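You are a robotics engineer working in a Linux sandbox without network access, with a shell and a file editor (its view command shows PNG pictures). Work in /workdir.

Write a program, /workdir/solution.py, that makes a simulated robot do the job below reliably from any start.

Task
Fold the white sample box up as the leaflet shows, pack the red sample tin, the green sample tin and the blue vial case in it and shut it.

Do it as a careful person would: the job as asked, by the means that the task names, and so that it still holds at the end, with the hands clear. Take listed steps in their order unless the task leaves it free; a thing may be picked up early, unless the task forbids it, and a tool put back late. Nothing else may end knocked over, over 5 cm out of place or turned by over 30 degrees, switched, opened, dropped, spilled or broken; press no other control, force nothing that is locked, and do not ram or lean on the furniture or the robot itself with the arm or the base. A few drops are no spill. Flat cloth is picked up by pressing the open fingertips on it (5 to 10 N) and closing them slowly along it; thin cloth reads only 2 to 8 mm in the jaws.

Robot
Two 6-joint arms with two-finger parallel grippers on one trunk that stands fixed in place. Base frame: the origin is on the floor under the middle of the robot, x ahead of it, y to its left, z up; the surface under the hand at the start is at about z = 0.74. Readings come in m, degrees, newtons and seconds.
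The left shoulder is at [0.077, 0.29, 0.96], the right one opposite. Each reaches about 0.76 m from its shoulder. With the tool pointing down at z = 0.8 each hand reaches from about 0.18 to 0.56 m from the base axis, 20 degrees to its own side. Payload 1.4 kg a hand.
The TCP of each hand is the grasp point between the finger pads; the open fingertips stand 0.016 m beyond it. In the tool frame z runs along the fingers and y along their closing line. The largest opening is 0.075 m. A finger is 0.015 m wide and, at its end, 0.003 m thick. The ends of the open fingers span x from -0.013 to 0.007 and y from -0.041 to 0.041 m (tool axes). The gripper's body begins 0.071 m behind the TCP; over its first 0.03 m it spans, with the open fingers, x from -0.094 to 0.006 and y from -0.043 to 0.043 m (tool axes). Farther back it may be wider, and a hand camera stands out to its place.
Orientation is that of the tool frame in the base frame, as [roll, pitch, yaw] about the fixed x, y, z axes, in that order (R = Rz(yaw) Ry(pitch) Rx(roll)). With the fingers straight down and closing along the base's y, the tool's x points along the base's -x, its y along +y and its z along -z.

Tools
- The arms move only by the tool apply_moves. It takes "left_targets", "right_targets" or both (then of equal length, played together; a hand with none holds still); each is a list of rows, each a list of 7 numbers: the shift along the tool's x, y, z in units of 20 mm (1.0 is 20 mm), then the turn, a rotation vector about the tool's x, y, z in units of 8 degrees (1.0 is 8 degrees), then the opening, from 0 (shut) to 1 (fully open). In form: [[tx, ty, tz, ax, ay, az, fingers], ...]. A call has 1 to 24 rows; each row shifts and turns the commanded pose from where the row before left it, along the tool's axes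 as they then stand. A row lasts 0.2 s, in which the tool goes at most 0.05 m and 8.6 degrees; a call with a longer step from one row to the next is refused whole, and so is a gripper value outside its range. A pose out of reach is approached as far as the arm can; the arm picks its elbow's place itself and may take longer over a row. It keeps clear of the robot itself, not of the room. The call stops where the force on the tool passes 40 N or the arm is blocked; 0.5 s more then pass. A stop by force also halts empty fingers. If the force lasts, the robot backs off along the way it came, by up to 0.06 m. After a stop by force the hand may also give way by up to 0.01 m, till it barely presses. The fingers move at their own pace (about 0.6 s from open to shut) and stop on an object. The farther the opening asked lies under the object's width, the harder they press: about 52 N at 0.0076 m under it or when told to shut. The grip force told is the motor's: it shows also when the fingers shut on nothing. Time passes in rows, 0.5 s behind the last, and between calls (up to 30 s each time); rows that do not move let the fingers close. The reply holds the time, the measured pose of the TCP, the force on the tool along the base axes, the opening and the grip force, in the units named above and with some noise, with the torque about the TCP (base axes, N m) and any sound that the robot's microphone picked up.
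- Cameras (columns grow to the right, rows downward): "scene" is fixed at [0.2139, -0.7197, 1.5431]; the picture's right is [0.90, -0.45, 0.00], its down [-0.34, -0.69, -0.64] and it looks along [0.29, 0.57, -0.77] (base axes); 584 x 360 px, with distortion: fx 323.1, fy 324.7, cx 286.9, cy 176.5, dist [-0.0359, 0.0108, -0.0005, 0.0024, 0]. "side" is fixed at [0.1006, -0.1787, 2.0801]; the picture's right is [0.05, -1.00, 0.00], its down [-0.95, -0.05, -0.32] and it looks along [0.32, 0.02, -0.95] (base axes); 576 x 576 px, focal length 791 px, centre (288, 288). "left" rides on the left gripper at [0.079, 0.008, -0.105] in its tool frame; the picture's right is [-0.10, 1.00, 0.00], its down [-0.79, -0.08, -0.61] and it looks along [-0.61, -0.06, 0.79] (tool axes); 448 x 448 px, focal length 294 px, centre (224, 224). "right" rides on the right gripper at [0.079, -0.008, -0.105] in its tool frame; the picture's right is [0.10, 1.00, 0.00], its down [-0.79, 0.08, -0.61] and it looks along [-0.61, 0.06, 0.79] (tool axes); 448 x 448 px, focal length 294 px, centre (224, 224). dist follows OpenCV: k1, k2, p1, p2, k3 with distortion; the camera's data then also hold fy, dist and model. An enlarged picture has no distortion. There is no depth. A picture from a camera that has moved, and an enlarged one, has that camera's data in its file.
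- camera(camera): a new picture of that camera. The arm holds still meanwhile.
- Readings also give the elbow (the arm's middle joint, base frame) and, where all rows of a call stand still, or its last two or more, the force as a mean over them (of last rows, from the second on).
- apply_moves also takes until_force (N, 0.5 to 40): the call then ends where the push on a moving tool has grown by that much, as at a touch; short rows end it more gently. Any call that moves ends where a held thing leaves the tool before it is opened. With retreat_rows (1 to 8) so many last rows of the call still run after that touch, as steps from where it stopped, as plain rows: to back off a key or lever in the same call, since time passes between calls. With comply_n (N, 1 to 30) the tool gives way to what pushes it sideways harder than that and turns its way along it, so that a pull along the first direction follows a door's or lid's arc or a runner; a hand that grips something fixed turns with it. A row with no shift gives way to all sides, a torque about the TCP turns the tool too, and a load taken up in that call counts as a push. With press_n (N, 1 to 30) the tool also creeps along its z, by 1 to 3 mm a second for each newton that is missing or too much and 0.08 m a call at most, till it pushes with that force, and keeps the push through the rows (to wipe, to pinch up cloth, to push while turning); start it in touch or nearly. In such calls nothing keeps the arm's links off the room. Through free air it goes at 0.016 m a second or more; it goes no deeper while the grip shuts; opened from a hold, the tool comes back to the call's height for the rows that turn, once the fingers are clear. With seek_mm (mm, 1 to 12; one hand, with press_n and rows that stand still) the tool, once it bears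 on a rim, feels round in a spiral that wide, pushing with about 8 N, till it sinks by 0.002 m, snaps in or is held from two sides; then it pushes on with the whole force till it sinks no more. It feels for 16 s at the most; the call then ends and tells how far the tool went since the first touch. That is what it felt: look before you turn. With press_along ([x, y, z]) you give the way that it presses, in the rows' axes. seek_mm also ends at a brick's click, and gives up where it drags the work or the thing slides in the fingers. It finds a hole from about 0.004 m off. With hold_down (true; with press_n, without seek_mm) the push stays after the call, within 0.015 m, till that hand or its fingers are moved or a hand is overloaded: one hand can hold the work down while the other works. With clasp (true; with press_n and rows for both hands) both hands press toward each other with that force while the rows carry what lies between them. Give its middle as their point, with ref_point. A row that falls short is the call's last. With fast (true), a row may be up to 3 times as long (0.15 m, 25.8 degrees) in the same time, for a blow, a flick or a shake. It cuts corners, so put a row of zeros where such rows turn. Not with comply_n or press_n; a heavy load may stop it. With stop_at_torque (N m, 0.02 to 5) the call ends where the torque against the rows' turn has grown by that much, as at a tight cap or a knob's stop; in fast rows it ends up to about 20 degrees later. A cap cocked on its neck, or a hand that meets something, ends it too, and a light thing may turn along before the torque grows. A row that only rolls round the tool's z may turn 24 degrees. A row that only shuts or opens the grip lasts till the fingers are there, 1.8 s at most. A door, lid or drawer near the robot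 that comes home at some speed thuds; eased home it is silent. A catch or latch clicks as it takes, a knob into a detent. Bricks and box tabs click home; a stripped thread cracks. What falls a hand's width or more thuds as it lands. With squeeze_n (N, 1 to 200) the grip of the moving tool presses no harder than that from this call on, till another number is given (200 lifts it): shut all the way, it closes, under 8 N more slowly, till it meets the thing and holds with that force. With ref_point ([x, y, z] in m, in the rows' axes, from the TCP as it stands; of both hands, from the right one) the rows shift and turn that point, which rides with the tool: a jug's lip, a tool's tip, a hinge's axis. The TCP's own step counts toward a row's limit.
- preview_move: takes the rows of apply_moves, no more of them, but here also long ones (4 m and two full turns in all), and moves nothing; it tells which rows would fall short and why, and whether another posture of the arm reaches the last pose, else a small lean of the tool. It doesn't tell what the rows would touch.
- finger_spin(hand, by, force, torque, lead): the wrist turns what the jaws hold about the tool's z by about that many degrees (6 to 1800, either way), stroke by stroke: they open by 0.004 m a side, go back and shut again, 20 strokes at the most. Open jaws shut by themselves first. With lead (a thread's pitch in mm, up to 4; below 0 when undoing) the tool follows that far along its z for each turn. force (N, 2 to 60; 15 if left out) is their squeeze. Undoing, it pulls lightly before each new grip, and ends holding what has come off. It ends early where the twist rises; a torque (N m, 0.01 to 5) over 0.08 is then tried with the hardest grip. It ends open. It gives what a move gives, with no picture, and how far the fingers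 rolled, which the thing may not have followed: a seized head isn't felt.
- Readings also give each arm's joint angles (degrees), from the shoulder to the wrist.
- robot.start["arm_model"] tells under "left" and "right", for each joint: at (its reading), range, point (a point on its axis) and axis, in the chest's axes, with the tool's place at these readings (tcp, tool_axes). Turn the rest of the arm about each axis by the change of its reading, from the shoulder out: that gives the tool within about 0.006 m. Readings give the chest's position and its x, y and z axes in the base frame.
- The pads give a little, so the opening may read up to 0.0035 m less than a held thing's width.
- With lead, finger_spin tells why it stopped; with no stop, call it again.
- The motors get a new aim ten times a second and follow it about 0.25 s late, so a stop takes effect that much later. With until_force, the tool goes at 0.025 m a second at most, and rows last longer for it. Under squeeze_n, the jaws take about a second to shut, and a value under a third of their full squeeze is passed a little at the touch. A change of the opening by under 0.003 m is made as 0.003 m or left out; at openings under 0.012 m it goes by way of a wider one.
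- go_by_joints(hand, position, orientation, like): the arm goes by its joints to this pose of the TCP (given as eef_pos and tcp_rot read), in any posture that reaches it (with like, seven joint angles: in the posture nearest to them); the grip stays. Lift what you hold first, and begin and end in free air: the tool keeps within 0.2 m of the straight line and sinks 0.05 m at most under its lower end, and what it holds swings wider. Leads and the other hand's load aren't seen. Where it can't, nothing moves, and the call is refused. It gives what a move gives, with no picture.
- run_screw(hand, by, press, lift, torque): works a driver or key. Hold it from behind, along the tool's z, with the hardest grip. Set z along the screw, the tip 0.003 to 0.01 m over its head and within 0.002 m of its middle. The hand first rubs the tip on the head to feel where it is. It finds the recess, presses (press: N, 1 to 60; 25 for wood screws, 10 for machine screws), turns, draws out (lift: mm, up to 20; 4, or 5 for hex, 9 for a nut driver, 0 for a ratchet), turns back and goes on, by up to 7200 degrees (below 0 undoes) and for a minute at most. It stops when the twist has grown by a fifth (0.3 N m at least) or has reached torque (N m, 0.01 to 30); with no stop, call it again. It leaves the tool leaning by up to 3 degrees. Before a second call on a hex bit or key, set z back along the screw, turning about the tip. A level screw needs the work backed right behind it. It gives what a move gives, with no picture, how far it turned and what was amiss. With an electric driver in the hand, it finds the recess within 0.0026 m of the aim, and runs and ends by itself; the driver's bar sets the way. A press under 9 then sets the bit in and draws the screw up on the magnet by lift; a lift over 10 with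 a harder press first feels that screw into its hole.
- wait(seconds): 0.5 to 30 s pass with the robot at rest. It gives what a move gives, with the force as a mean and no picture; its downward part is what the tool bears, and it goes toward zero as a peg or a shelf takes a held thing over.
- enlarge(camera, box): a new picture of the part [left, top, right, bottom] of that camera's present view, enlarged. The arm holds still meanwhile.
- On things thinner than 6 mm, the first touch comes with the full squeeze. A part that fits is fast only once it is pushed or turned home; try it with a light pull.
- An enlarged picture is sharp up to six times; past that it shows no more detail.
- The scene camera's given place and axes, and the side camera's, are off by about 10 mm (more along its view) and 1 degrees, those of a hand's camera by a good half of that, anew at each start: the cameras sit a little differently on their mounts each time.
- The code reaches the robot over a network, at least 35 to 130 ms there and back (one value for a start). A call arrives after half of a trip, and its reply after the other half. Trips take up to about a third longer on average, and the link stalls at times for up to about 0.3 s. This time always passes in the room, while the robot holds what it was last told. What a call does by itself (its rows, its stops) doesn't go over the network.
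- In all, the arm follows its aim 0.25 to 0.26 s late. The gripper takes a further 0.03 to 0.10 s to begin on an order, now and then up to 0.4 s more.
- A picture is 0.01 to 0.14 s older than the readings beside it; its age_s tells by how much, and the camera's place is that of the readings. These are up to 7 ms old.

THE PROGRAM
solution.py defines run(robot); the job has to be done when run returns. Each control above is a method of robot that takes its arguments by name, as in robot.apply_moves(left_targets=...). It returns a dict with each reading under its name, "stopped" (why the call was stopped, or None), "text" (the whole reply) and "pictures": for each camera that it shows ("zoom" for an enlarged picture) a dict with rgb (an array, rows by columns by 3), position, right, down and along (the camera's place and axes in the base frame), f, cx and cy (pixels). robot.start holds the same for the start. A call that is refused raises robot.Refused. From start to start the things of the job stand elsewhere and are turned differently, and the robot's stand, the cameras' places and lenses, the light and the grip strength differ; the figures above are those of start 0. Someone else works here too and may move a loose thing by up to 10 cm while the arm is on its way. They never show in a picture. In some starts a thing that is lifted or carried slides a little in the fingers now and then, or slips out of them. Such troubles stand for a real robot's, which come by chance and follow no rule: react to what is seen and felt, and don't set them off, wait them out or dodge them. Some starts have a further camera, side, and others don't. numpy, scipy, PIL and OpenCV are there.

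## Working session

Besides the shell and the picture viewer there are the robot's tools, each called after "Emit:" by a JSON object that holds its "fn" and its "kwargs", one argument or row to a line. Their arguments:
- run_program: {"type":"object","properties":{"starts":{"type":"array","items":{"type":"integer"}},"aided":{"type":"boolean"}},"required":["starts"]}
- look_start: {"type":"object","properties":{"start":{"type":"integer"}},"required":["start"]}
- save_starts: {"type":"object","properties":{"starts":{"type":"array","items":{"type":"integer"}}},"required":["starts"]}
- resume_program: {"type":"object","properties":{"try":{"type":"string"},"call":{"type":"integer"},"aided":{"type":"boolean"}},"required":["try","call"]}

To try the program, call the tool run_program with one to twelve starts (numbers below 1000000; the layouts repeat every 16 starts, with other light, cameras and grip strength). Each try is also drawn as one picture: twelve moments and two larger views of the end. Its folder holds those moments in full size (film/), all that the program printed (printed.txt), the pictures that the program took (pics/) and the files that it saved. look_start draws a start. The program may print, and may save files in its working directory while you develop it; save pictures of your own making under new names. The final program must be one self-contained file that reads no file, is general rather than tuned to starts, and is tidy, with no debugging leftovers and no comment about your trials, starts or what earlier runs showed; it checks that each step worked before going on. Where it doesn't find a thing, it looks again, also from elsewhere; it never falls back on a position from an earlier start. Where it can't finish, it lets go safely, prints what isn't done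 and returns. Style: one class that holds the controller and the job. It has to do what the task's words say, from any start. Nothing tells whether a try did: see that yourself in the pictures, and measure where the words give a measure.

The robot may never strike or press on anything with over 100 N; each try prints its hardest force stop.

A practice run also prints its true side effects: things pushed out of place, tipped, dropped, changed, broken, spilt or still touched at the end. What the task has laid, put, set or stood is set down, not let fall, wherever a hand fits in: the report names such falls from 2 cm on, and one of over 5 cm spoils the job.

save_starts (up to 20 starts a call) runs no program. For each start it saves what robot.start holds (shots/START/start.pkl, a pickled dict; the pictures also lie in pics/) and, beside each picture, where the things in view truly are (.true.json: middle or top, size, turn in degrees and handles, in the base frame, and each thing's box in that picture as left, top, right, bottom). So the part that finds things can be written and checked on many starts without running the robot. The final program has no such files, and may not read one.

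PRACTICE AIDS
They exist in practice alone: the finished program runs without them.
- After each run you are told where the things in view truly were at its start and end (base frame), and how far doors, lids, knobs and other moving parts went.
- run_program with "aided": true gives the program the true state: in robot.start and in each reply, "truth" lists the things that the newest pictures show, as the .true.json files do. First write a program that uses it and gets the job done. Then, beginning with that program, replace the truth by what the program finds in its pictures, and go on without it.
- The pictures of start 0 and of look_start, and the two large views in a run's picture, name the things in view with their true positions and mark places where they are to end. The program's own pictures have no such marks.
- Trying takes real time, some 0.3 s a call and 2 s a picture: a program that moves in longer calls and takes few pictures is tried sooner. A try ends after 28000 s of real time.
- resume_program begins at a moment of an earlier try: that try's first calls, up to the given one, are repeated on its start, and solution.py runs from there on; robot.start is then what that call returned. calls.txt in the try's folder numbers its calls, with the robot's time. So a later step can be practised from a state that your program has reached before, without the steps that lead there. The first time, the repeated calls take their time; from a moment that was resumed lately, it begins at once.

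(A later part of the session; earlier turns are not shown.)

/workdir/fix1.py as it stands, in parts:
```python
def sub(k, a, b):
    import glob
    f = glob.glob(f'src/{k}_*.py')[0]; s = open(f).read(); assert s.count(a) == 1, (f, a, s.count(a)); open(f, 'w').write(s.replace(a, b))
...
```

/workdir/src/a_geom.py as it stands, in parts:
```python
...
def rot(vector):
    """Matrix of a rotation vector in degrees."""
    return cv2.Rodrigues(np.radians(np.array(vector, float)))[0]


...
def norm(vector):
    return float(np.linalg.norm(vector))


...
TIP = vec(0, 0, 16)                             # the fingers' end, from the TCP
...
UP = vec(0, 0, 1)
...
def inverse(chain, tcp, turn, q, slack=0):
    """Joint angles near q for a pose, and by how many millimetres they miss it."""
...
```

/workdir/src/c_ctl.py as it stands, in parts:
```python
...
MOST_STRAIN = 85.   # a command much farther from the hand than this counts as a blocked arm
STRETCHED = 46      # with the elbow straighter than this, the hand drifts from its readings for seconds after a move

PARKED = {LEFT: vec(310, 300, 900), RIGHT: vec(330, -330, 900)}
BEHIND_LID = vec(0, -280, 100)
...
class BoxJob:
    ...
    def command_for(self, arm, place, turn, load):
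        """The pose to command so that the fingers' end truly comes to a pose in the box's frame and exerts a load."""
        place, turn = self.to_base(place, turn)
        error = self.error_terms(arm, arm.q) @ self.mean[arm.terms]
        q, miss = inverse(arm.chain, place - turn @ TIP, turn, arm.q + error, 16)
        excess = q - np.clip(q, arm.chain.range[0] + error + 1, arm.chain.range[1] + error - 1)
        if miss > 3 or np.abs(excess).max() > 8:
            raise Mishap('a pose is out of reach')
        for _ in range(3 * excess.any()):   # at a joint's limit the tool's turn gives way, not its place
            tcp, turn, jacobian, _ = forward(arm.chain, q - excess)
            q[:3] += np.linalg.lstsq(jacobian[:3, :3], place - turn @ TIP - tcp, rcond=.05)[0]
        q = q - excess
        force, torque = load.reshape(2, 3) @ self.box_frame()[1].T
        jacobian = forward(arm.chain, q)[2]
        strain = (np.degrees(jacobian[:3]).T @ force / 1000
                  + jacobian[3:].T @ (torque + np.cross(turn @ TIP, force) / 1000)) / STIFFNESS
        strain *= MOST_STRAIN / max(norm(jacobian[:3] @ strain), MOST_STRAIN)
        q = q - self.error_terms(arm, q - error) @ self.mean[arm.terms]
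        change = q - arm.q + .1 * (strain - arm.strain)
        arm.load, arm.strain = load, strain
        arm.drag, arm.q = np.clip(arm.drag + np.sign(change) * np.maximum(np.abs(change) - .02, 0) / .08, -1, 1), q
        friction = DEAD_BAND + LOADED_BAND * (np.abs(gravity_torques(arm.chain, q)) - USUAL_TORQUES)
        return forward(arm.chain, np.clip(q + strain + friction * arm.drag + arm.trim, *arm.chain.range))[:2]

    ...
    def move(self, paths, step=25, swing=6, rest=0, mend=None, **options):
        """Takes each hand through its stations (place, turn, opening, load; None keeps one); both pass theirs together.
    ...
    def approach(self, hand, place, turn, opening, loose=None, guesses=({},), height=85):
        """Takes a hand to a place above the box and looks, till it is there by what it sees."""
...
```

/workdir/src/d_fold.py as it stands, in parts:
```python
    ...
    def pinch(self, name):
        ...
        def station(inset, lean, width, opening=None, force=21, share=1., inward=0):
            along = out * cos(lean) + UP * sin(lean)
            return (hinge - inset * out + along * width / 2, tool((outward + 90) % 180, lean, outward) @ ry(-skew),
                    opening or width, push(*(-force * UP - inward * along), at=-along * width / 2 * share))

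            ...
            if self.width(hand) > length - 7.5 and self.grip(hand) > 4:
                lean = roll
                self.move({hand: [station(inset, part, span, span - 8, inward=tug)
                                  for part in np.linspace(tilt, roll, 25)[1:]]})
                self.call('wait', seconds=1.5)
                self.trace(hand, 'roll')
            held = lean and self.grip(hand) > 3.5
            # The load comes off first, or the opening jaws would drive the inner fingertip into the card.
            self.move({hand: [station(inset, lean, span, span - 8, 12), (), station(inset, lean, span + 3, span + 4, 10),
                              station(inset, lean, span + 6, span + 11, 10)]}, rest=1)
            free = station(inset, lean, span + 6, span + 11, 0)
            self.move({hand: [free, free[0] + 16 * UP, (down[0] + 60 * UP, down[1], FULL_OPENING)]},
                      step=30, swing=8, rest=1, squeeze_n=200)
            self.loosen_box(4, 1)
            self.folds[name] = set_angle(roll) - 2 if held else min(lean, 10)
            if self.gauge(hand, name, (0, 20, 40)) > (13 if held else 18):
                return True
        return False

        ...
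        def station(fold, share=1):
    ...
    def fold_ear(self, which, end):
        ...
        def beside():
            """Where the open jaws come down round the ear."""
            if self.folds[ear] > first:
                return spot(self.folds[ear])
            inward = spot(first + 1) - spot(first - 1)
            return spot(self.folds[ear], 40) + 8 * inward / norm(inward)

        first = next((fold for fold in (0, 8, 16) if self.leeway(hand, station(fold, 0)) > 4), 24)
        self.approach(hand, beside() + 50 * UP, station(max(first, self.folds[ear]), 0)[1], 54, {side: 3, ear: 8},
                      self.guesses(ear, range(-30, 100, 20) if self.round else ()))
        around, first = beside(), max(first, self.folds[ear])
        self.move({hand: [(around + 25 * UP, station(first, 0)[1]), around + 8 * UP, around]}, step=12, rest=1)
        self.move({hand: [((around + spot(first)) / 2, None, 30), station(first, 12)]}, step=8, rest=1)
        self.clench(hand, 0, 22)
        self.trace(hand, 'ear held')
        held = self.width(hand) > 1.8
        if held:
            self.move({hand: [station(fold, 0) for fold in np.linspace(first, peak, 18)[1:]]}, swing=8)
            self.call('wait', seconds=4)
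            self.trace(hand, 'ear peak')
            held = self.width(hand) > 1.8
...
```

```bash
cd /workdir && mkdir -p old/v090 && cp src/* old/v090/ && python3 - <<'E'
exec(open('fix1.py').read().split("sub('a'")[0])
sub('c', """        q, miss = inverse(arm.chain, place - turn @ TIP, turn, arm.q + error, 16)
        excess""", """        for _ in range(15):     # at full stretch the tool leans outward to get there
            q, miss = inverse(arm.chain, place - turn @ TIP, turn, arm.q + error, 16)
            if q[2] > STRAIGHTEST:
                break
            axis = np.cross(turn[:, 2], place - arm.chain.points[1])
            turn = rot(axis / norm(axis)) @ turn
        excess""")
sub('c', """for seconds after a move
""", """for seconds after a move
STRAIGHTEST = 26    # and it is kept from getting straighter than this
""")
sub('d', """        self.approach(hand, beside() + 50 * UP, station(max(first, self.folds[ear]), 0)[1], 54, {side: 3, ear: 8},
""", """        place, turn, opening = station(max(first, self.folds[ear]), 54)
        self.approach(hand, place + 50 * UP, turn, opening, {side: 3, ear: 8},
""")
sub('d', """        self.move({hand: [(around + 25 * UP, station(first, 0)[1]), around + 8 * UP, around]}, step=12, rest=1)
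""", """        self.move({hand: [(around + 32 * UP, station(first, 0)[1]), around + 22 * UP, around + 8 * UP, around]},
                  step=12, rest=1)
""")
sub('d', """            self.move({hand: [station(inset, lean, span, span - 8, 12), (), station(inset, lean, span + 3, span + 4, 10),
                              station(inset, lean, span + 6, span + 11, 10)]}, rest=1)
""", """            self.move({hand: [station(inset, lean, span, span - 8, 12), (),
                              station(inset, lean, span + 3, span + 4, 10),
                              station(inset, lean, span + 6, span + 11, 10)]}, rest=1)
""")
E
grep -n "def beside" -A8 src/d_fold.py; awk 'length>120' src/[a-g]*.py; cat mk.sh exp/all.py final.sh; ./mk.sh exp/all.py runs/090_start152/mark_25.pkl
```

```text
226:        def beside():
227-            """Where the open jaws come down round the ear."""
228-            if self.folds[ear] > first:
229-                return spot(self.folds[ear])
230-            inward = spot(first + 1) - spot(first - 1)
231-            return spot(self.folds[ear], 40) + 8 * inward / norm(inward)
232-
233-        first = next((fold for fold in (0, 8, 16) if self.leeway(hand, station(fold, 0)) > 4), 24)
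234-        place, turn, opening = station(max(first, self.folds[ear]), 54)
#!/bin/bash
# mk.sh exp.py [mark.pkl] : library + debug layer + experiment (+ saved state for resume_program) -> solution.py
cd /workdir; cat src/[a-h]_*.py src/x_dbg.py $1 > solution.py
[ -n "$2" ] && python3 -c "
import base64,zlib,pickle;b=open('$2','rb').read();print('SAVED=%r'%base64.b64encode(zlib.compress(b)));import sys;print('resume at call',pickle.loads(b)['n'],file=sys.stderr)" >> solution.py
python3 -c "import ast;ast.parse(open('/workdir/solution.py').read())"


def run(robot):
    Dbg.make(robot).go()
#!/bin/bash
# final.sh : the library without its trace lines, plus run() -> solution.py
cd /workdir; cat src/[a-h]_*.py | grep -v '^ *self\.trace(' > solution.py
printf '\n\ndef run(robot):\n    BoxJob(robot).work()\n' >> solution.py
python3 -c "import ast;ast.parse(open('/workdir/solution.py').read())"; grep -c trace solution.py; wc -l solution.pyresume at call 203
```

Emit:
{"fn": "resume_program", "kwargs": {
  "try": "090_start152",
  "call": 203,
  "aided": true
}}

```text
start 152: the program ran to its end; ended at 860 s after 204 calls; force stops 0; side effects: none; picture: runs/091_start152/film.png
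truly, at the start (base frame, m): white sample box middle [0.507, -0.041, 0.741], turned -151.0 degrees; red sample tin middle [0.384, 0.182, 0.75], turned 111.0 degrees; white sample box inside top [0.508, -0.043, 0.743], turned -151.0 degrees; green sample tin middle [0.413, 0.282, 0.75], turned 154.0 degrees; blue vial case middle [0.551, 0.266, 0.75], turned -39.0 degrees; white sample box right front ear middle [0.358, -0.002, 0.741], turned to -0.0 degrees (shut 90.0, open 0.0); white sample box right side middle [0.41, -0.096, 0.741], turned to 0.0 degrees (shut 90.0, open 0.0); white sample box front wall middle [0.455, 0.051, 0.741], turned to -0.0 degrees (shut 90.0, open 0.0); white sample box wall top middle [0.441, 0.076, 0.741], turned to -0.0 degrees (shut 90.0, open 0.0); white sample box right back ear middle [0.462, -0.188, 0.741], turned to 0.0 degrees (shut 90.0, open 0.0); white sample box inner wall middle [0.428, 0.099, 0.741], turned to 0.0 degrees (shut 90.0, open 0.0); white sample box back wall middle [0.559, -0.134, 0.741], turned to -0.0 degrees (shut 90.0, open 0.0); white sample box left front ear middle [0.551, 0.107, 0.741], turned to -0.0 degrees (shut 90.0, open 0.0); white sample box right lid wing middle [0.522, -0.274, 0.741], turned to 0.0 degrees (shut 90.0, open 0.0); white sample box left side middle [0.604, 0.013, 0.741], turned to 0.0 degrees (shut 90.0, open 0.0); white sample box lid middle [0.608, -0.222, 0.741], turned to 0.0 degrees (shut 90.0, open 0.0)
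truly, at the end (base frame, m): white sample box middle [0.405, 0.006, 0.741], turned -179.0 degrees; red sample tin middle [0.371, 0.036, 0.753], turned 23.0 degrees; green sample tin middle [0.374, -0.021, 0.753], turned 76.0 degrees; blue vial case middle [0.439, 0.017, 0.753], turned -88.0 degrees; white sample box wall top middle [0.403, 0.084, 0.791], turned to 89.9 degrees (shut 90.0, open 0.0); white sample box lid flap middle [0.404, 0.076, 0.77], turned to 86.9 degrees (shut 90.0, open 0.0); white sample box front wall middle [0.403, 0.088, 0.766], turned to 89.4 degrees (shut 90.0, open 0.0); white sample box inner wall middle [0.403, 0.081, 0.766], turned to 89.5 degrees (shut 90.0, open 0.0); white sample box right front ear middle [0.346, 0.083, 0.766], turned to 89.6 degrees (shut 90.0, open 0.0); white sample box left front ear middle [0.46, 0.085, 0.766], turned to 89.6 degrees (shut 90.0, open 0.0); white sample box lid middle [0.405, -0.001, 0.79], turned to 92.5 degrees (shut 90.0, open 0.0); white sample box right lid wing middle [0.325, 0.0, 0.772], turned to 95.9 degrees (shut 90.0, open 0.0); white sample box left lid wing middle [0.485, 0.004, 0.772], turned to 96.6 degrees (shut 90.0, open 0.0); white sample box right side middle [0.319, 0.004, 0.766], turned to 90.4 degrees (shut 90.0, open 0.0); white sample box left side middle [0.491, 0.008, 0.766], turned to 90.3 degrees (shut 90.0, open 0.0); white sample box back wall middle [0.407, -0.077, 0.766], turned to 87.4 degrees (shut 90.0, open 0.0)
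truly, parts that move: white sample box right front ear turns from 90 (shut) to 0 (open) degrees: -0 at the start, -74.2 to 153.4 on the way, 89.6 at the end; white sample box right side turns from 90 (shut) to 0 (open) degrees: 0 at the start, 0 to 159.6 on the way, 90.4 at the end; white sample box front wall turns from 90 (shut) to 0 (open) degrees: -0 at the start, -1.4 to 90.7 on the way, 89.4 at the end; white sample box wall top turns from 90 (shut) to 0 (open) degrees: -0 at the start, -0.7 to 91 on the way, 89.9 at the end; white sample box right back ear turns from 90 (shut) to 0 (open) degrees: 0 at the start, -74.2 to 158.7 on the way, 89.6 at the end; white sample box inner wall turns from 90 (shut) to 0 (open) degrees: 0 at the start, -0.1 to 138.2 on the way, 89.5 at the end; white sample box back wall turns from 90 (shut) to 0 (open) degrees: -0 at the start, -1.2 to 90.5 on the way, 87.4 at the end; white sample box left front ear turns from 90 (shut) to 0 (open) degrees: -0 at the start, -75.9 to 152 on the way, 89.6 at the end
DONE t=851 back=87 fw=97 flap=87 lid=92 nw=96 | d [-7.3 13. -3.  2.1] t0
```

```bash
cd /workdir && ./final.sh && awk 'length>120' solution.py; python3 -m pyflakes solution.py 2>&1 | head; cat src/e_lid.py
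```

```text
1
1764 solution.py
python3.13: No module named pyflakes

    # ------------------------------------------------------------ the lid

    @staticmethod
    def on_lid(name, distance, back, lid, flap=0):
        """A point on the outer face of the lid or its flap, that far from the crease, and the face's inward normal."""
        turn, shift = panel_frames({'back': back, 'lid': lid, 'flap': flap})[name]
        return turn @ vec(0, PANELS[name][1][1] - distance, 0) + shift, turn[:, 2]

    def lift_lid(self, peak=57):
        """Takes the upright flap by its faces and lifts the lid and the back wall about the base's crease."""
        def station(back, opening, force=0, distance=19):
            fold = min(flap, 112 - back)
            place, inward = self.on_lid('flap', distance, back, 0, fold)
            pull = push(*(force * rx(-back) @ vec(0, -3, 1)))
            return place + CARD / 2 * inward, tool(0, 90 - fold - back, 90), opening, pull

        if self.folds['back'] + self.folds['lid'] > 11:
            return True
        self.hold(LEFT, (0, 5), tool(0, 30, -70))
        flap = self.folds['flap']
        self.approach(RIGHT, *station(0, 40, distance=75)[:3], {'flap': 3, 'back': 3 if self.round else .1},
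                      self.guesses('back', LIFTED if self.round else ()))
        if self.folds['back'] + self.folds['lid'] > 11:
            return True
        flap = self.folds['flap']
        self.move({RIGHT: [station(0, 40, distance=30), station(0, 40), station(0, 14)]}, step=12, rest=1)
        self.clench(RIGHT, 0, 20)
        self.trace(RIGHT, 'flap held')
        rest = 0
        if self.width(RIGHT) > 1.8:
            rest = set_angle(peak) + 2
            self.move({RIGHT: [station(back, 0, 1) for back in np.linspace(0, peak, 13)[1:]]}, rest=8)
            self.trace(RIGHT, 'lifted')
            self.move({RIGHT: [station(back, 0) for back in np.linspace(peak, rest, 6)[1:]]})
        self.move({RIGHT: [station(rest, 30), (), station(rest, 30, distance=80)]}, rest=1, squeeze_n=200)
        self.folds['back'] = max(rest - 14, 0)
        return self.gauge(RIGHT, 'back', LIFTED, lid=2, flap=3) + self.folds['lid'] > 11

    def raise_lid(self):
        """Pushes the lifted lid over the upright from behind, sets both its creases and eases it back."""
        def station(angle, force=0, gap=0):
            place, inward = self.on_lid('lid', 130, min(angle, 90), max(angle - 90, 0))
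            offset = 3 + gap + 20 * sin(max(53 - angle, 0))
            return place - offset * inward, tool(0, 50, 80), 0, push(*(force * inward))

        if not self.lift_lid():
            return False
        self.hold(LEFT, (0, 5), tool(0, 30, -70))
        rest = self.folds['back'] + self.folds['lid']
        start = station(rest, gap=12)
        self.travel(RIGHT, start[0] + (0, -60, 30), *start[1:3], height=130 + rest)
        self.move({RIGHT: [start[0] + (0, -35, 5), start,
                           *(station(angle, .8) for angle in np.linspace(rest, 120, 18))]})
        self.call('wait', seconds=4)
        self.trace(RIGHT, 'peak')
        self.move({RIGHT: [*(station(angle) for angle in np.linspace(114, 48, 10)), station(48)[0] + (0, -50, 0),
                           (BEHIND_LID, tool(0, 45, 90), FULL_OPENING)]}, rest=1)
        self.folds.update(back=43, lid=12)
        self.view_lid(({'back': 5, 'lid': 0}, {'back': 23, 'lid': 3}))
        return self.folds['back'] > 30

    def view_lid(self, guesses):
        """Measures how the back wall and the lid stand (as believed or as guessed); True if the box is shut."""
        self.lift_off(LEFT)
        self.approach(LEFT, *OVERVIEW, {'back': 3, 'lid': 3, 'flap': 3}, [{}, *guesses])
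        return self.folds['back'] > 80 and self.folds['back'] + self.folds['lid'] > 174

    def swing_lid(self):
        """The right hand brings the lid over till one fingertip is on it and the other behind the back wall."""
        def jaws(back, lid, force, gap=0):
            place, inward = self.on_lid('lid', 57, back, lid)
            place = place - (0, gap, 0) - FULL_OPENING / 2 * vec(0, cos(45), sin(45))
            return vec(*place[:2], max(place[2], 38)), tool(0, 45, 90), FULL_OPENING, push(*(force * inward))

        def stop(force, gap=0):
            return vec(0, 85 + gap, 28), tool(0, 45, -90), 0, push(y=-force)

        self.approach(LEFT, stop(0, 15)[0] + 60 * UP, *stop(0)[1:3])
        back, lid = self.folds['back'], self.folds['lid']
        start = jaws(back, lid, 0, 32)
        self.move({RIGHT: [(vec(0, *self.aim(RIGHT)[0][1:]), *start[1:3])]})
        self.move({LEFT: [stop(0, 15), stop(0, 5), stop(0)],
                   RIGHT: [start[0] + (0, -40, 15), start[0] + (0, -15, 0), start]}, rest=1)
        self.trace(RIGHT, 'behind')
        for way in ([(fold, lid, 1.5) for fold in np.linspace(back, 90, 8)],
                    [(90, fold, 2) for fold in np.linspace(lid, 62, 8)]):
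            stations = [jaws(*pose) for pose in way]
            self.move({RIGHT: stations, LEFT: [stop(station[3][1] / 2) for station in stations]}, step=10, rest=1)
            self.trace(RIGHT, 'over')
        self.move({RIGHT: [self.aim(RIGHT)[0] + (0, 4, 0)]}, rest=1)
        self.folds.update({'back': 90, 'lid': 60, 'far back ear': 91, 'near back ear': 91})
        self.move({LEFT: [stop(0, 30), vec(0, 125, 135)]}, rest=1)
        self.loosen_box(4, 1.5)
        fit = self.look(LEFT, {'lid': 5, 'flap': 4}, [{'lid': fold} for fold in (60, 48, 72, 36)])
        return fit.good and 42 < self.folds['lid'] < 72

    def tuck_flap(self):
        """The left hand spans the lid's front corner, bends the flap in and leads it into the box."""
        rest, lid = self.folds['flap'], self.folds['lid']
        backing = self.aim(RIGHT)[3]

        def corner(fold, flap, gap=0):
            upper, down = self.on_lid('lid', 122, 90, fold)
            lower, inward = self.on_lid('flap', 24, 90, fold, flap)
            span = lower - upper - gap / 2 * inward
            lean = max(np.degrees(np.arctan2(-span[2], span[1])), -6)
            return (upper + span / 2 - gap * down, tool(0, lean, -90), norm(span),
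                    push(*(.11 * max(flap - rest, 0) * inward + (gap == 0) * down)))

        first, middle = corner(lid, rest, 16), max(lid, 65)
        self.move({LEFT: [self.aim(LEFT)[0] + 30 * UP, (first[0] + (0, 10, 20), *first[1:3]), first,
                          corner(lid, rest, 7)]}, step=15, rest=1)
        self.trace(LEFT, 'near')
        for way in ([(lid, rest), ((lid + middle) / 2, rest + 5), (middle, rest + 10)],
                    [(middle, flap) for flap in np.linspace(rest + 15, 110, 5)],
                    [(fold, 110) for fold in (70, 73, 76)], [(78, 110), (80, 107), (82, 102)]):
            stations = [corner(*pose) for pose in way]
            counter = [(None, None, None, backing + push(y=-station[3][1])) for station in stations]
            self.move({LEFT: stations, RIGHT: counter}, step=8, rest=1)
            self.trace(LEFT, 'tuck')
        upper = self.on_lid('lid', 122, 90, 82)[0]
        self.move({LEFT: [(upper + (0, 18, 0), tool(0), 36, push(z=-1))], RIGHT: [(None, None, None, backing)]}, rest=1)
        self.trace(LEFT, 'above')
        # One fingertip comes to rest on the front wall's ridge, so the other leaves the lid flush with it.
        self.move({LEFT: [(vec(0, 58, height), tool(0), 36, push(z=-force))
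                          for height, force in ((66, 1), (59, 2), (53, 3), (51, 6))]}, step=8, rest=1)
        self.trace(LEFT, 'pressed')
        self.move({RIGHT: [(self.aim(RIGHT)[0] + (0, -60, 30), None, None, push()), BEHIND_LID]})
        self.call('wait', seconds=3)
        self.trace(LEFT, 'pressed')
        self.move({LEFT: [(None, None, None, push()), vec(0, 70, 90)]})
        self.call('wait', seconds=3)

    def shut_lid(self):
        """Shuts the lid with its wings and flap inside, and sees that it stays so."""
        flap = min(self.folds['flap'], 76)
        sprung = [{'back': back, 'lid': lid, 'flap': flap}
                  for back, lid in ((86, 80), (85, 66), (75, 52), (60, 42), (54, 28), (43, 11))]
        if self.round:
            self.park(RIGHT)
        if self.view_lid(sprung if self.round else [{'back': 32}]):
            return True
        if not self.swing_lid():
            return False
        self.tuck_flap()
        self.loosen_box(5, 2)
        self.folds.update(back=88, lid=92, flap=86)
        return self.view_lid(sprung)
```

Emit:
{"fn": "run_program", "kwargs": {
  "starts": [200,201,202,203,204,205]
}}

```text
start 200: the program ran to its end; ended at 872 s after 423 calls; force stops 1, the hardest at 40 N; side effects: none; picture: runs/092_start200/film.png
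truly, at the start (base frame, m): white sample box middle [0.507, -0.041, 0.741], turned -151.0 degrees; red sample tin middle [0.384, 0.182, 0.75], turned 111.0 degrees; white sample box inside top [0.508, -0.043, 0.743], turned -151.0 degrees; green sample tin middle [0.413, 0.282, 0.75], turned 154.0 degrees; blue vial case middle [0.551, 0.266, 0.75], turned -39.0 degrees; white sample box right front ear middle [0.358, -0.002, 0.741], turned to -0.0 degrees (shut 90.0, open 0.0); white sample box right side middle [0.41, -0.096, 0.741], turned to 0.0 degrees (shut 90.0, open 0.0); white sample box front wall middle [0.455, 0.051, 0.741], turned to -0.0 degrees (shut 90.0, open 0.0); white sample box wall top middle [0.441, 0.076, 0.741], turned to -0.0 degrees (shut 90.0, open 0.0); white sample box inner wall middle [0.428, 0.099, 0.741], turned to 0.0 degrees (shut 90.0, open 0.0); white sample box right back ear middle [0.462, -0.188, 0.741], turned to 0.0 degrees (shut 90.0, open 0.0); white sample box back wall middle [0.559, -0.134, 0.741], turned to -0.0 degrees (shut 90.0, open 0.0); white sample box left front ear middle [0.551, 0.107, 0.741], turned to -0.0 degrees (shut 90.0, open 0.0); white sample box right lid wing middle [0.522, -0.274, 0.741], turned to 0.0 degrees (shut 90.0, open 0.0); white sample box left side middle [0.604, 0.013, 0.741], turned to 0.0 degrees (shut 90.0, open 0.0); white sample box lid middle [0.608, -0.222, 0.741], turned to 0.0 degrees (shut 90.0, open 0.0)
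truly, at the end (base frame, m): white sample box middle [0.403, 0.001, 0.741], turned -179.0 degrees; red sample tin middle [0.373, 0.032, 0.753], turned 23.0 degrees; green sample tin middle [0.374, -0.028, 0.753], turned 74.0 degrees; blue vial case middle [0.438, 0.013, 0.753], turned -88.0 degrees; white sample box right front ear middle [0.344, 0.078, 0.766], turned to 89.6 degrees (shut 90.0, open 0.0); white sample box wall top middle [0.402, 0.079, 0.791], turned to 88.9 degrees (shut 90.0, open 0.0); white sample box right back ear middle [0.346, -0.079, 0.766], turned to 89.6 degrees (shut 90.0, open 0.0); white sample box back wall middle [0.405, -0.082, 0.766], turned to 87.4 degrees (shut 90.0, open 0.0); white sample box front wall middle [0.401, 0.082, 0.766], turned to 89.4 degrees (shut 90.0, open 0.0); white sample box inner wall middle [0.402, 0.075, 0.766], turned to 90.2 degrees (shut 90.0, open 0.0); white sample box lid flap middle [0.402, 0.071, 0.771], turned to 87.4 degrees (shut 90.0, open 0.0); white sample box left back ear middle [0.464, -0.077, 0.766], turned to 89.4 degrees (shut 90.0, open 0.0); white sample box left front ear middle [0.459, 0.08, 0.766], turned to 89.6 degrees (shut 90.0, open 0.0); white sample box right side middle [0.317, -0.001, 0.766], turned to 90.3 degrees (shut 90.0, open 0.0); white sample box right lid wing middle [0.324, -0.005, 0.772], turned to 96.7 degrees (shut 90.0, open 0.0); white sample box lid middle [0.403, -0.007, 0.791], turned to 92.2 degrees (shut 90.0, open 0.0)
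truly, parts that move: white sample box right front ear turns from 90 (shut) to 0 (open) degrees: -0 at the start, -74.7 to 153.3 on the way, 89.6 at the end; white sample box right side turns from 90 (shut) to 0 (open) degrees: 0 at the start, 0 to 159.8 on the way, 90.3 at the end; white sample box front wall turns from 90 (shut) to 0 (open) degrees: -0 at the start, -1 to 90.7 on the way, 89.4 at the end; white sample box wall top turns from 90 (shut) to 0 (open) degrees: -0 at the start, -0.5 to 90.2 on the way, 88.9 at the end; white sample box inner wall turns from 90 (shut) to 0 (open) degrees: 0 at the start, -0.1 to 138.4 on the way, 90.2 at the end; white sample box right back ear turns from 90 (shut) to 0 (open) degrees: 0 at the start, -74.7 to 159.6 on the way, 89.6 at the end; white sample box back wall turns from 90 (shut) to 0 (open) degrees: -0 at the start, -1.3 to 90.6 on the way, 87.4 at the end; white sample box left front ear turns from 90 (shut) to 0 (open) degrees: -0 at the start, -75.2 to 152.5 on the way, 89.6 at the end
The box is folded, packed and shut.

start 201: the program ran to its end; ended at 834 s after 406 calls; force stops 0; side effects: none; picture: runs/092_start201/film.png
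truly, at the start (base frame, m): white sample box middle [0.389, -0.34, 0.741], turned 174.0 degrees; red sample tin middle [0.404, 0.111, 0.75], turned -51.0 degrees; white sample box inside top [0.389, -0.341, 0.743], turned 174.0 degrees; green sample tin middle [0.264, 0.038, 0.75], turned 5.0 degrees; blue vial case middle [0.509, 0.11, 0.75], turned -125.0 degrees; white sample box right front ear middle [0.29, -0.221, 0.741], turned to -0.0 degrees (shut 90.0, open 0.0); white sample box inner wall middle [0.406, -0.179, 0.741], turned to 0.0 degrees (shut 90.0, open 0.0); white sample box wall top middle [0.403, -0.206, 0.741], turned to -0.0 degrees (shut 90.0, open 0.0); white sample box front wall middle [0.4, -0.234, 0.741], turned to -0.0 degrees (shut 90.0, open 0.0); white sample box right side middle [0.278, -0.328, 0.741], turned to 0.0 degrees (shut 90.0, open 0.0); white sample box left front ear middle [0.51, -0.244, 0.741], turned to -0.0 degrees (shut 90.0, open 0.0); white sample box right back ear middle [0.268, -0.433, 0.741], turned to 0.0 degrees (shut 90.0, open 0.0); white sample box left side middle [0.5, -0.351, 0.741], turned to 0.0 degrees (shut 90.0, open 0.0); white sample box back wall middle [0.378, -0.445, 0.741], turned to -0.0 degrees (shut 90.0, open 0.0); white sample box left back ear middle [0.488, -0.456, 0.741], turned to 0.0 degrees (shut 90.0, open 0.0); white sample box right lid wing middle [0.267, -0.539, 0.741], turned to 0.0 degrees (shut 90.0, open 0.0)
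truly, at the end (base frame, m): white sample box middle [0.39, -0.004, 0.741], turned -179.0 degrees; red sample tin middle [0.357, 0.024, 0.753], turned -135.0 degrees; blue vial case middle [0.424, 0.007, 0.753], turned 91.0 degrees; white sample box wall top middle [0.389, 0.074, 0.791], turned to 88.9 degrees (shut 90.0, open 0.0); white sample box right front ear middle [0.331, 0.073, 0.766], turned to 89.6 degrees (shut 90.0, open 0.0); white sample box front wall middle [0.389, 0.077, 0.766], turned to 89.4 degrees (shut 90.0, open 0.0); white sample box inner wall middle [0.389, 0.07, 0.766], turned to 90.3 degrees (shut 90.0, open 0.0); white sample box lid flap middle [0.389, 0.066, 0.771], turned to 87.2 degrees (shut 90.0, open 0.0); white sample box right back ear middle [0.331, -0.084, 0.766], turned to 89.4 degrees (shut 90.0, open 0.0); white sample box back wall middle [0.391, -0.087, 0.766], turned to 87.4 degrees (shut 90.0, open 0.0); white sample box left front ear middle [0.446, 0.075, 0.766], turned to 89.6 degrees (shut 90.0, open 0.0); white sample box left back ear middle [0.45, -0.082, 0.766], turned to 89.4 degrees (shut 90.0, open 0.0); white sample box right side middle [0.303, -0.005, 0.766], turned to 89.6 degrees (shut 90.0, open 0.0); white sample box right lid wing middle [0.309, -0.009, 0.772], turned to 95.1 degrees (shut 90.0, open 0.0); white sample box lid middle [0.39, -0.012, 0.791], turned to 92.3 degrees (shut 90.0, open 0.0); white sample box left lid wing middle [0.47, -0.007, 0.772], turned to 95.5 degrees (shut 90.0, open 0.0)
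truly, parts that move: white sample box right front ear turns from 90 (shut) to 0 (open) degrees: -0 at the start, -73 to 154.2 on the way, 89.6 at the end; white sample box inner wall turns from 90 (shut) to 0 (open) degrees: 0 at the start, 0 to 137.2 on the way, 90.3 at the end; white sample box wall top turns from 90 (shut) to 0 (open) degrees: -0 at the start, -0.5 to 90.3 on the way, 88.9 at the end; white sample box front wall turns from 90 (shut) to 0 (open) degrees: -0 at the start, -1.1 to 90.7 on the way, 89.4 at the end; white sample box right side turns from 90 (shut) to 0 (open) degrees: 0 at the start, 0 to 159.3 on the way, 89.6 at the end; white sample box left front ear turns from 90 (shut) to 0 (open) degrees: -0 at the start, -75.9 to 148.7 on the way, 89.6 at the end; white sample box right back ear turns from 90 (shut) to 0 (open) degrees: 0 at the start, -73 to 159.9 on the way, 89.4 at the end; white sample box left side turns from 90 (shut) to 0 (open) degrees: 0 at the start, 0 to 160.1 on the way, 90 at the end
The box is folded, packed and shut.

start 202: the program ran to its end; ended at 813 s after 391 calls; force stops 0; side effects: none; picture: runs/092_start202/film.png
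truly, at the start (base frame, m): white sample box middle [0.48, -0.111, 0.741], turned 177.0 degrees; red sample tin middle [0.591, 0.116, 0.75], turned 165.0 degrees; white sample box inside top [0.48, -0.113, 0.743], turned 177.0 degrees; green sample tin middle [0.348, 0.104, 0.75], turned -113.0 degrees; blue vial case middle [0.47, 0.178, 0.75], turned -85.0 degrees; white sample box right side middle [0.369, -0.105, 0.741], turned to 0.0 degrees (shut 90.0, open 0.0); white sample box right back ear middle [0.364, -0.211, 0.741], turned to 0.0 degrees (shut 90.0, open 0.0); white sample box right front ear middle [0.375, 0.002, 0.741], turned to -0.0 degrees (shut 90.0, open 0.0); white sample box inner wall middle [0.488, 0.05, 0.741], turned to 0.0 degrees (shut 90.0, open 0.0); white sample box right lid wing middle [0.368, -0.316, 0.741], turned to 0.0 degrees (shut 90.0, open 0.0); white sample box back wall middle [0.474, -0.217, 0.741], turned to -0.0 degrees (shut 90.0, open 0.0); white sample box wall top middle [0.487, 0.023, 0.741], turned to -0.0 degrees (shut 90.0, open 0.0); white sample box front wall middle [0.485, -0.005, 0.741], turned to -0.0 degrees (shut 90.0, open 0.0); white sample box lid middle [0.469, -0.318, 0.741], turned to 0.0 degrees (shut 90.0, open 0.0); white sample box left side middle [0.591, -0.117, 0.741], turned to 0.0 degrees (shut 90.0, open 0.0); white sample box left back ear middle [0.585, -0.223, 0.741], turned to 0.0 degrees (shut 90.0, open 0.0)
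truly, at the end (base frame, m): white sample box middle [0.381, -0.016, 0.741], turned 177.0 degrees; red sample tin middle [0.348, 0.016, 0.753], turned 74.0 degrees; white sample box inside top [0.381, -0.018, 0.743], turned 177.0 degrees; green sample tin middle [0.347, -0.039, 0.753], turned 167.0 degrees; blue vial case middle [0.412, -0.004, 0.753], turned -93.0 degrees; white sample box wall top middle [0.385, 0.062, 0.791], turned to 87.8 degrees (shut 90.0, open 0.0); white sample box right front ear middle [0.327, 0.065, 0.766], turned to 89.6 degrees (shut 90.0, open 0.0); white sample box front wall middle [0.385, 0.066, 0.766], turned to 89.4 degrees (shut 90.0, open 0.0); white sample box inner wall middle [0.384, 0.058, 0.767], turned to 91.4 degrees (shut 90.0, open 0.0); white sample box lid flap middle [0.384, 0.054, 0.773], turned to 87.8 degrees (shut 90.0, open 0.0); white sample box back wall middle [0.377, -0.099, 0.766], turned to 87.4 degrees (shut 90.0, open 0.0); white sample box left front ear middle [0.442, 0.06, 0.766], turned to 89.6 degrees (shut 90.0, open 0.0); white sample box left back ear middle [0.436, -0.097, 0.766], turned to 89.4 degrees (shut 90.0, open 0.0); white sample box right side middle [0.295, -0.012, 0.766], turned to 90.0 degrees (shut 90.0, open 0.0); white sample box right lid wing middle [0.301, -0.016, 0.773], turned to 94.6 degrees (shut 90.0, open 0.0); white sample box lid middle [0.381, -0.023, 0.792], turned to 91.7 degrees (shut 90.0, open 0.0)
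truly, parts that move: white sample box right side turns from 90 (shut) to 0 (open) degrees: 0 at the start, 0 to 159.5 on the way, 90 at the end; white sample box right back ear turns from 90 (shut) to 0 (open) degrees: 0 at the start, -73.8 to 160.1 on the way, 89.4 at the end; white sample box right front ear turns from 90 (shut) to 0 (open) degrees: -0 at the start, -73.9 to 153.9 on the way, 89.6 at the end; white sample box inner wall turns from 90 (shut) to 0 (open) degrees: 0 at the start, -0.1 to 138.2 on the way, 91.4 at the end; white sample box right lid wing turns from 90 (shut) to 0 (open) degrees: 0 at the start, 0 to 163.5 on the way, 94.6 at the end; white sample box back wall turns from 90 (shut) to 0 (open) degrees: -0 at the start, -1.6 to 90.6 on the way, 87.4 at the end; white sample box wall top turns from 90 (shut) to 0 (open) degrees: -0 at the start, -0.6 to 88.9 on the way, 87.8 at the end; white sample box front wall turns from 90 (shut) to 0 (open) degrees: -0 at the start, -0.6 to 90.7 on the way, 89.4 at the end
The box is folded, packed and shut.

start 203: the program ran to its end; ended at 881 s after 407 calls; force stops 0; side effects: none; picture: runs/092_start203/film.png
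truly, at the start (base frame, m): white sample box middle [0.468, -0.182, 0.741], turned -175.0 degrees; red sample tin middle [0.405, 0.253, 0.75], turned 163.0 degrees; white sample box inside top [0.468, -0.183, 0.743], turned -175.0 degrees; green sample tin middle [0.517, 0.145, 0.75], turned 66.0 degrees; blue vial case middle [0.622, 0.126, 0.75], turned 121.0 degrees; white sample box right front ear middle [0.348, -0.084, 0.741], turned to -0.0 degrees (shut 90.0, open 0.0); white sample box right side middle [0.357, -0.191, 0.741], turned to 0.0 degrees (shut 90.0, open 0.0); white sample box front wall middle [0.459, -0.076, 0.741], turned to -0.0 degrees (shut 90.0, open 0.0); white sample box wall top middle [0.457, -0.048, 0.741], turned to -0.0 degrees (shut 90.0, open 0.0); white sample box inner wall middle [0.454, -0.021, 0.741], turned to 0.0 degrees (shut 90.0, open 0.0); white sample box right back ear middle [0.367, -0.296, 0.741], turned to 0.0 degrees (shut 90.0, open 0.0); white sample box back wall middle [0.477, -0.287, 0.741], turned to -0.0 degrees (shut 90.0, open 0.0); white sample box left front ear middle [0.57, -0.065, 0.741], turned to -0.0 degrees (shut 90.0, open 0.0); white sample box left side middle [0.579, -0.172, 0.741], turned to 0.0 degrees (shut 90.0, open 0.0); white sample box right lid wing middle [0.386, -0.4, 0.741], turned to 0.0 degrees (shut 90.0, open 0.0); white sample box left back ear middle [0.588, -0.277, 0.741], turned to 0.0 degrees (shut 90.0, open 0.0)
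truly, at the end (base frame, m): white sample box middle [0.407, -0.008, 0.741], turned -180.0 degrees; red sample tin middle [0.376, 0.024, 0.753], turned 73.0 degrees; white sample box inside top [0.407, -0.01, 0.743], turned -180.0 degrees; green sample tin middle [0.378, -0.035, 0.753], turned -20.0 degrees; blue vial case middle [0.438, 0.007, 0.753], turned 91.0 degrees; white sample box wall top middle [0.407, 0.07, 0.791], turned to 88.8 degrees (shut 90.0, open 0.0); white sample box right front ear middle [0.35, 0.07, 0.766], turned to 89.6 degrees (shut 90.0, open 0.0); white sample box front wall middle [0.407, 0.074, 0.766], turned to 89.4 degrees (shut 90.0, open 0.0); white sample box right back ear middle [0.349, -0.087, 0.766], turned to 89.4 degrees (shut 90.0, open 0.0); white sample box inner wall middle [0.407, 0.067, 0.767], turned to 90.3 degrees (shut 90.0, open 0.0); white sample box lid flap middle [0.407, 0.062, 0.773], turned to 87.8 degrees (shut 90.0, open 0.0); white sample box back wall middle [0.408, -0.091, 0.766], turned to 87.4 degrees (shut 90.0, open 0.0); white sample box left front ear middle [0.464, 0.071, 0.766], turned to 89.6 degrees (shut 90.0, open 0.0); white sample box left back ear middle [0.467, -0.086, 0.766], turned to 89.4 degrees (shut 90.0, open 0.0); white sample box right side middle [0.321, -0.009, 0.766], turned to 90.2 degrees (shut 90.0, open 0.0); white sample box right lid wing middle [0.327, -0.012, 0.773], turned to 96.3 degrees (shut 90.0, open 0.0)
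truly, parts that move: white sample box right front ear turns from 90 (shut) to 0 (open) degrees: -0 at the start, -72.9 to 154.2 on the way, 89.6 at the end; white sample box right side turns from 90 (shut) to 0 (open) degrees: 0 at the start, 0 to 159.3 on the way, 90.2 at the end; white sample box front wall turns from 90 (shut) to 0 (open) degrees: -0 at the start, -0.8 to 90.7 on the way, 89.4 at the end; white sample box wall top turns from 90 (shut) to 0 (open) degrees: -0 at the start, -1.3 to 90.1 on the way, 88.8 at the end; white sample box inner wall turns from 90 (shut) to 0 (open) degrees: 0 at the start, -0.1 to 138.6 on the way, 90.3 at the end; white sample box right back ear turns from 90 (shut) to 0 (open) degrees: 0 at the start, -72.9 to 159.7 on the way, 89.4 at the end; white sample box back wall turns from 90 (shut) to 0 (open) degrees: -0 at the start, -1.3 to 90.5 on the way, 87.4 at the end; white sample box left front ear turns from 90 (shut) to 0 (open) degrees: -0 at the start, -70.8 to 154.2 on the way, 89.6 at the end
The box is folded, packed and shut.

start 204: the program ran to its end; ended at 822 s after 413 calls; force stops 0; side effects: none; picture: runs/092_start204/film.png
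truly, at the start (base frame, m): white sample box middle [0.407, -0.133, 0.741], turned 153.0 degrees; red sample tin middle [0.34, 0.133, 0.75], turned -117.0 degrees; white sample box inside top [0.407, -0.134, 0.743], turned 153.0 degrees; green sample tin middle [0.512, 0.163, 0.75], turned -84.0 degrees; blue vial case middle [0.514, 0.268, 0.75], turned -65.0 degrees; white sample box right side middle [0.308, -0.083, 0.741], turned to 0.0 degrees (shut 90.0, open 0.0); white sample box right front ear middle [0.356, 0.013, 0.741], turned to -0.0 degrees (shut 90.0, open 0.0); white sample box right back ear middle [0.261, -0.178, 0.741], turned to 0.0 degrees (shut 90.0, open 0.0); white sample box front wall middle [0.455, -0.038, 0.741], turned to -0.0 degrees (shut 90.0, open 0.0); white sample box back wall middle [0.36, -0.228, 0.741], turned to -0.0 degrees (shut 90.0, open 0.0); white sample box wall top middle [0.467, -0.013, 0.741], turned to -0.0 degrees (shut 90.0, open 0.0); white sample box inner wall middle [0.48, 0.012, 0.741], turned to 0.0 degrees (shut 90.0, open 0.0); white sample box left side middle [0.507, -0.183, 0.741], turned to 0.0 degrees (shut 90.0, open 0.0); white sample box right lid wing middle [0.223, -0.276, 0.741], turned to 0.0 degrees (shut 90.0, open 0.0); white sample box lid middle [0.315, -0.318, 0.741], turned to 0.0 degrees (shut 90.0, open 0.0); white sample box left front ear middle [0.555, -0.086, 0.741], turned to -0.0 degrees (shut 90.0, open 0.0)
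truly, at the end (base frame, m): white sample box middle [0.387, -0.007, 0.741], turned 179.0 degrees; red sample tin middle [0.354, 0.023, 0.753], turned 145.0 degrees; white sample box inside top [0.387, -0.008, 0.743], turned 179.0 degrees; green sample tin middle [0.357, -0.032, 0.753], turned 178.0 degrees; blue vial case middle [0.42, 0.007, 0.753], turned -91.0 degrees; white sample box wall top middle [0.388, 0.072, 0.791], turned to 87.5 degrees (shut 90.0, open 0.0); white sample box right front ear middle [0.331, 0.072, 0.766], turned to 89.6 degrees (shut 90.0, open 0.0); white sample box front wall middle [0.388, 0.075, 0.766], turned to 89.4 degrees (shut 90.0, open 0.0); white sample box inner wall middle [0.388, 0.068, 0.767], turned to 91.7 degrees (shut 90.0, open 0.0); white sample box lid flap middle [0.388, 0.064, 0.772], turned to 87.6 degrees (shut 90.0, open 0.0); white sample box right back ear middle [0.327, -0.085, 0.766], turned to 89.5 degrees (shut 90.0, open 0.0); white sample box back wall middle [0.386, -0.089, 0.766], turned to 87.4 degrees (shut 90.0, open 0.0); white sample box left front ear middle [0.445, 0.071, 0.766], turned to 89.6 degrees (shut 90.0, open 0.0); white sample box left back ear middle [0.445, -0.086, 0.766], turned to 89.6 degrees (shut 90.0, open 0.0); white sample box right side middle [0.301, -0.006, 0.766], turned to 90.0 degrees (shut 90.0, open 0.0); white sample box right lid wing middle [0.306, -0.01, 0.772], turned to 93.4 degrees (shut 90.0, open 0.0)
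truly, parts that move: white sample box right side turns from 90 (shut) to 0 (open) degrees: 0 at the start, 0 to 159.7 on the way, 90 at the end; white sample box right front ear turns from 90 (shut) to 0 (open) degrees: -0 at the start, -74.4 to 155.1 on the way, 89.6 at the end; white sample box right back ear turns from 90 (shut) to 0 (open) degrees: 0 at the start, -74.4 to 159.8 on the way, 89.5 at the end; white sample box front wall turns from 90 (shut) to 0 (open) degrees: -0 at the start, -1.1 to 90.7 on the way, 89.4 at the end; white sample box back wall turns from 90 (shut) to 0 (open) degrees: -0 at the start, -2.6 to 90.6 on the way, 87.4 at the end; white sample box wall top turns from 90 (shut) to 0 (open) degrees: -0 at the start, -0.6 to 88.8 on the way, 87.5 at the end; white sample box inner wall turns from 90 (shut) to 0 (open) degrees: 0 at the start, -0.1 to 136.3 on the way, 91.7 at the end; white sample box left side turns from 90 (shut) to 0 (open) degrees: 0 at the start, 0 to 160.5 on the way, 90.1 at the end
The box is folded, packed and shut.

start 205: the program ran to its end; ended at 872 s after 434 calls; force stops 2, the hardest at 40 N; side effects: none; picture: runs/092_start205/film.png
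truly, at the start (base frame, m): white sample box middle [0.433, -0.218, 0.741], turned 150.0 degrees; red sample tin middle [0.355, 0.218, 0.75], turned 8.0 degrees; white sample box inside top [0.432, -0.22, 0.743], turned 150.0 degrees; green sample tin middle [0.409, 0.101, 0.75], turned -138.0 degrees; blue vial case middle [0.497, 0.069, 0.75], turned -94.0 degrees; white sample box right side middle [0.337, -0.162, 0.741], turned to 0.0 degrees (shut 90.0, open 0.0); white sample box right back ear middle [0.284, -0.254, 0.741], turned to 0.0 degrees (shut 90.0, open 0.0); white sample box right front ear middle [0.391, -0.069, 0.741], turned to -0.0 degrees (shut 90.0, open 0.0); white sample box back wall middle [0.38, -0.31, 0.741], turned to -0.0 degrees (shut 90.0, open 0.0); white sample box front wall middle [0.487, -0.126, 0.741], turned to -0.0 degrees (shut 90.0, open 0.0); white sample box right lid wing middle [0.24, -0.349, 0.741], turned to 0.0 degrees (shut 90.0, open 0.0); white sample box wall top middle [0.501, -0.102, 0.741], turned to -0.0 degrees (shut 90.0, open 0.0); white sample box inner wall middle [0.514, -0.078, 0.741], turned to 0.0 degrees (shut 90.0, open 0.0); white sample box lid middle [0.329, -0.397, 0.741], turned to 0.0 degrees (shut 90.0, open 0.0); white sample box left side middle [0.529, -0.274, 0.741], turned to 0.0 degrees (shut 90.0, open 0.0); white sample box left back ear middle [0.476, -0.365, 0.741], turned to 0.0 degrees (shut 90.0, open 0.0)
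truly, at the end (base frame, m): white sample box middle [0.39, -0.007, 0.741], turned -180.0 degrees; red sample tin middle [0.358, 0.025, 0.753], turned -83.0 degrees; green sample tin middle [0.36, -0.033, 0.753], turned 140.0 degrees; blue vial case middle [0.422, 0.006, 0.753], turned 92.0 degrees; white sample box wall top middle [0.389, 0.071, 0.791], turned to 88.3 degrees (shut 90.0, open 0.0); white sample box front wall middle [0.389, 0.075, 0.766], turned to 89.4 degrees (shut 90.0, open 0.0); white sample box inner wall middle [0.389, 0.068, 0.767], turned to 90.9 degrees (shut 90.0, open 0.0); white sample box lid flap middle [0.389, 0.063, 0.771], turned to 87.4 degrees (shut 90.0, open 0.0); white sample box right back ear middle [0.332, -0.086, 0.766], turned to 90.0 degrees (shut 90.0, open 0.0); white sample box back wall middle [0.391, -0.09, 0.766], turned to 87.4 degrees (shut 90.0, open 0.0); white sample box left front ear middle [0.447, 0.072, 0.766], turned to 89.6 degrees (shut 90.0, open 0.0); white sample box left back ear middle [0.45, -0.085, 0.766], turned to 89.8 degrees (shut 90.0, open 0.0); white sample box right side middle [0.304, -0.008, 0.766], turned to 90.2 degrees (shut 90.0, open 0.0); white sample box right lid wing middle [0.309, -0.012, 0.772], turned to 94.2 degrees (shut 90.0, open 0.0); white sample box lid middle [0.39, -0.014, 0.791], turned to 92.2 degrees (shut 90.0, open 0.0); white sample box left lid wing middle [0.471, -0.01, 0.772], turned to 94.5 degrees (shut 90.0, open 0.0)
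truly, parts that move: white sample box right side turns from 90 (shut) to 0 (open) degrees: 0 at the start, 0 to 159.6 on the way, 90.2 at the end; white sample box right back ear turns from 90 (shut) to 0 (open) degrees: 0 at the start, -74 to 159.9 on the way, 90 at the end; white sample box right front ear turns from 90 (shut) to 0 (open) degrees: -0 at the start, -74 to 153.4 on the way, 89.6 at the end; white sample box back wall turns from 90 (shut) to 0 (open) degrees: -0 at the start, -1.2 to 90.5 on the way, 87.4 at the end; white sample box front wall turns from 90 (shut) to 0 (open) degrees: -0 at the start, -0.8 to 90.7 on the way, 89.4 at the end; white sample box right lid wing turns from 90 (shut) to 0 (open) degrees: 0 at the start, 0 to 162.5 on the way, 94.2 at the end; white sample box wall top turns from 90 (shut) to 0 (open) degrees: -0 at the start, -0.5 to 89 on the way, 88.3 at the end; white sample box inner wall turns from 90 (shut) to 0 (open) degrees: 0 at the start, -0.1 to 138.3 on the way, 90.9 at the end
The box is folded, packed and shut.
```

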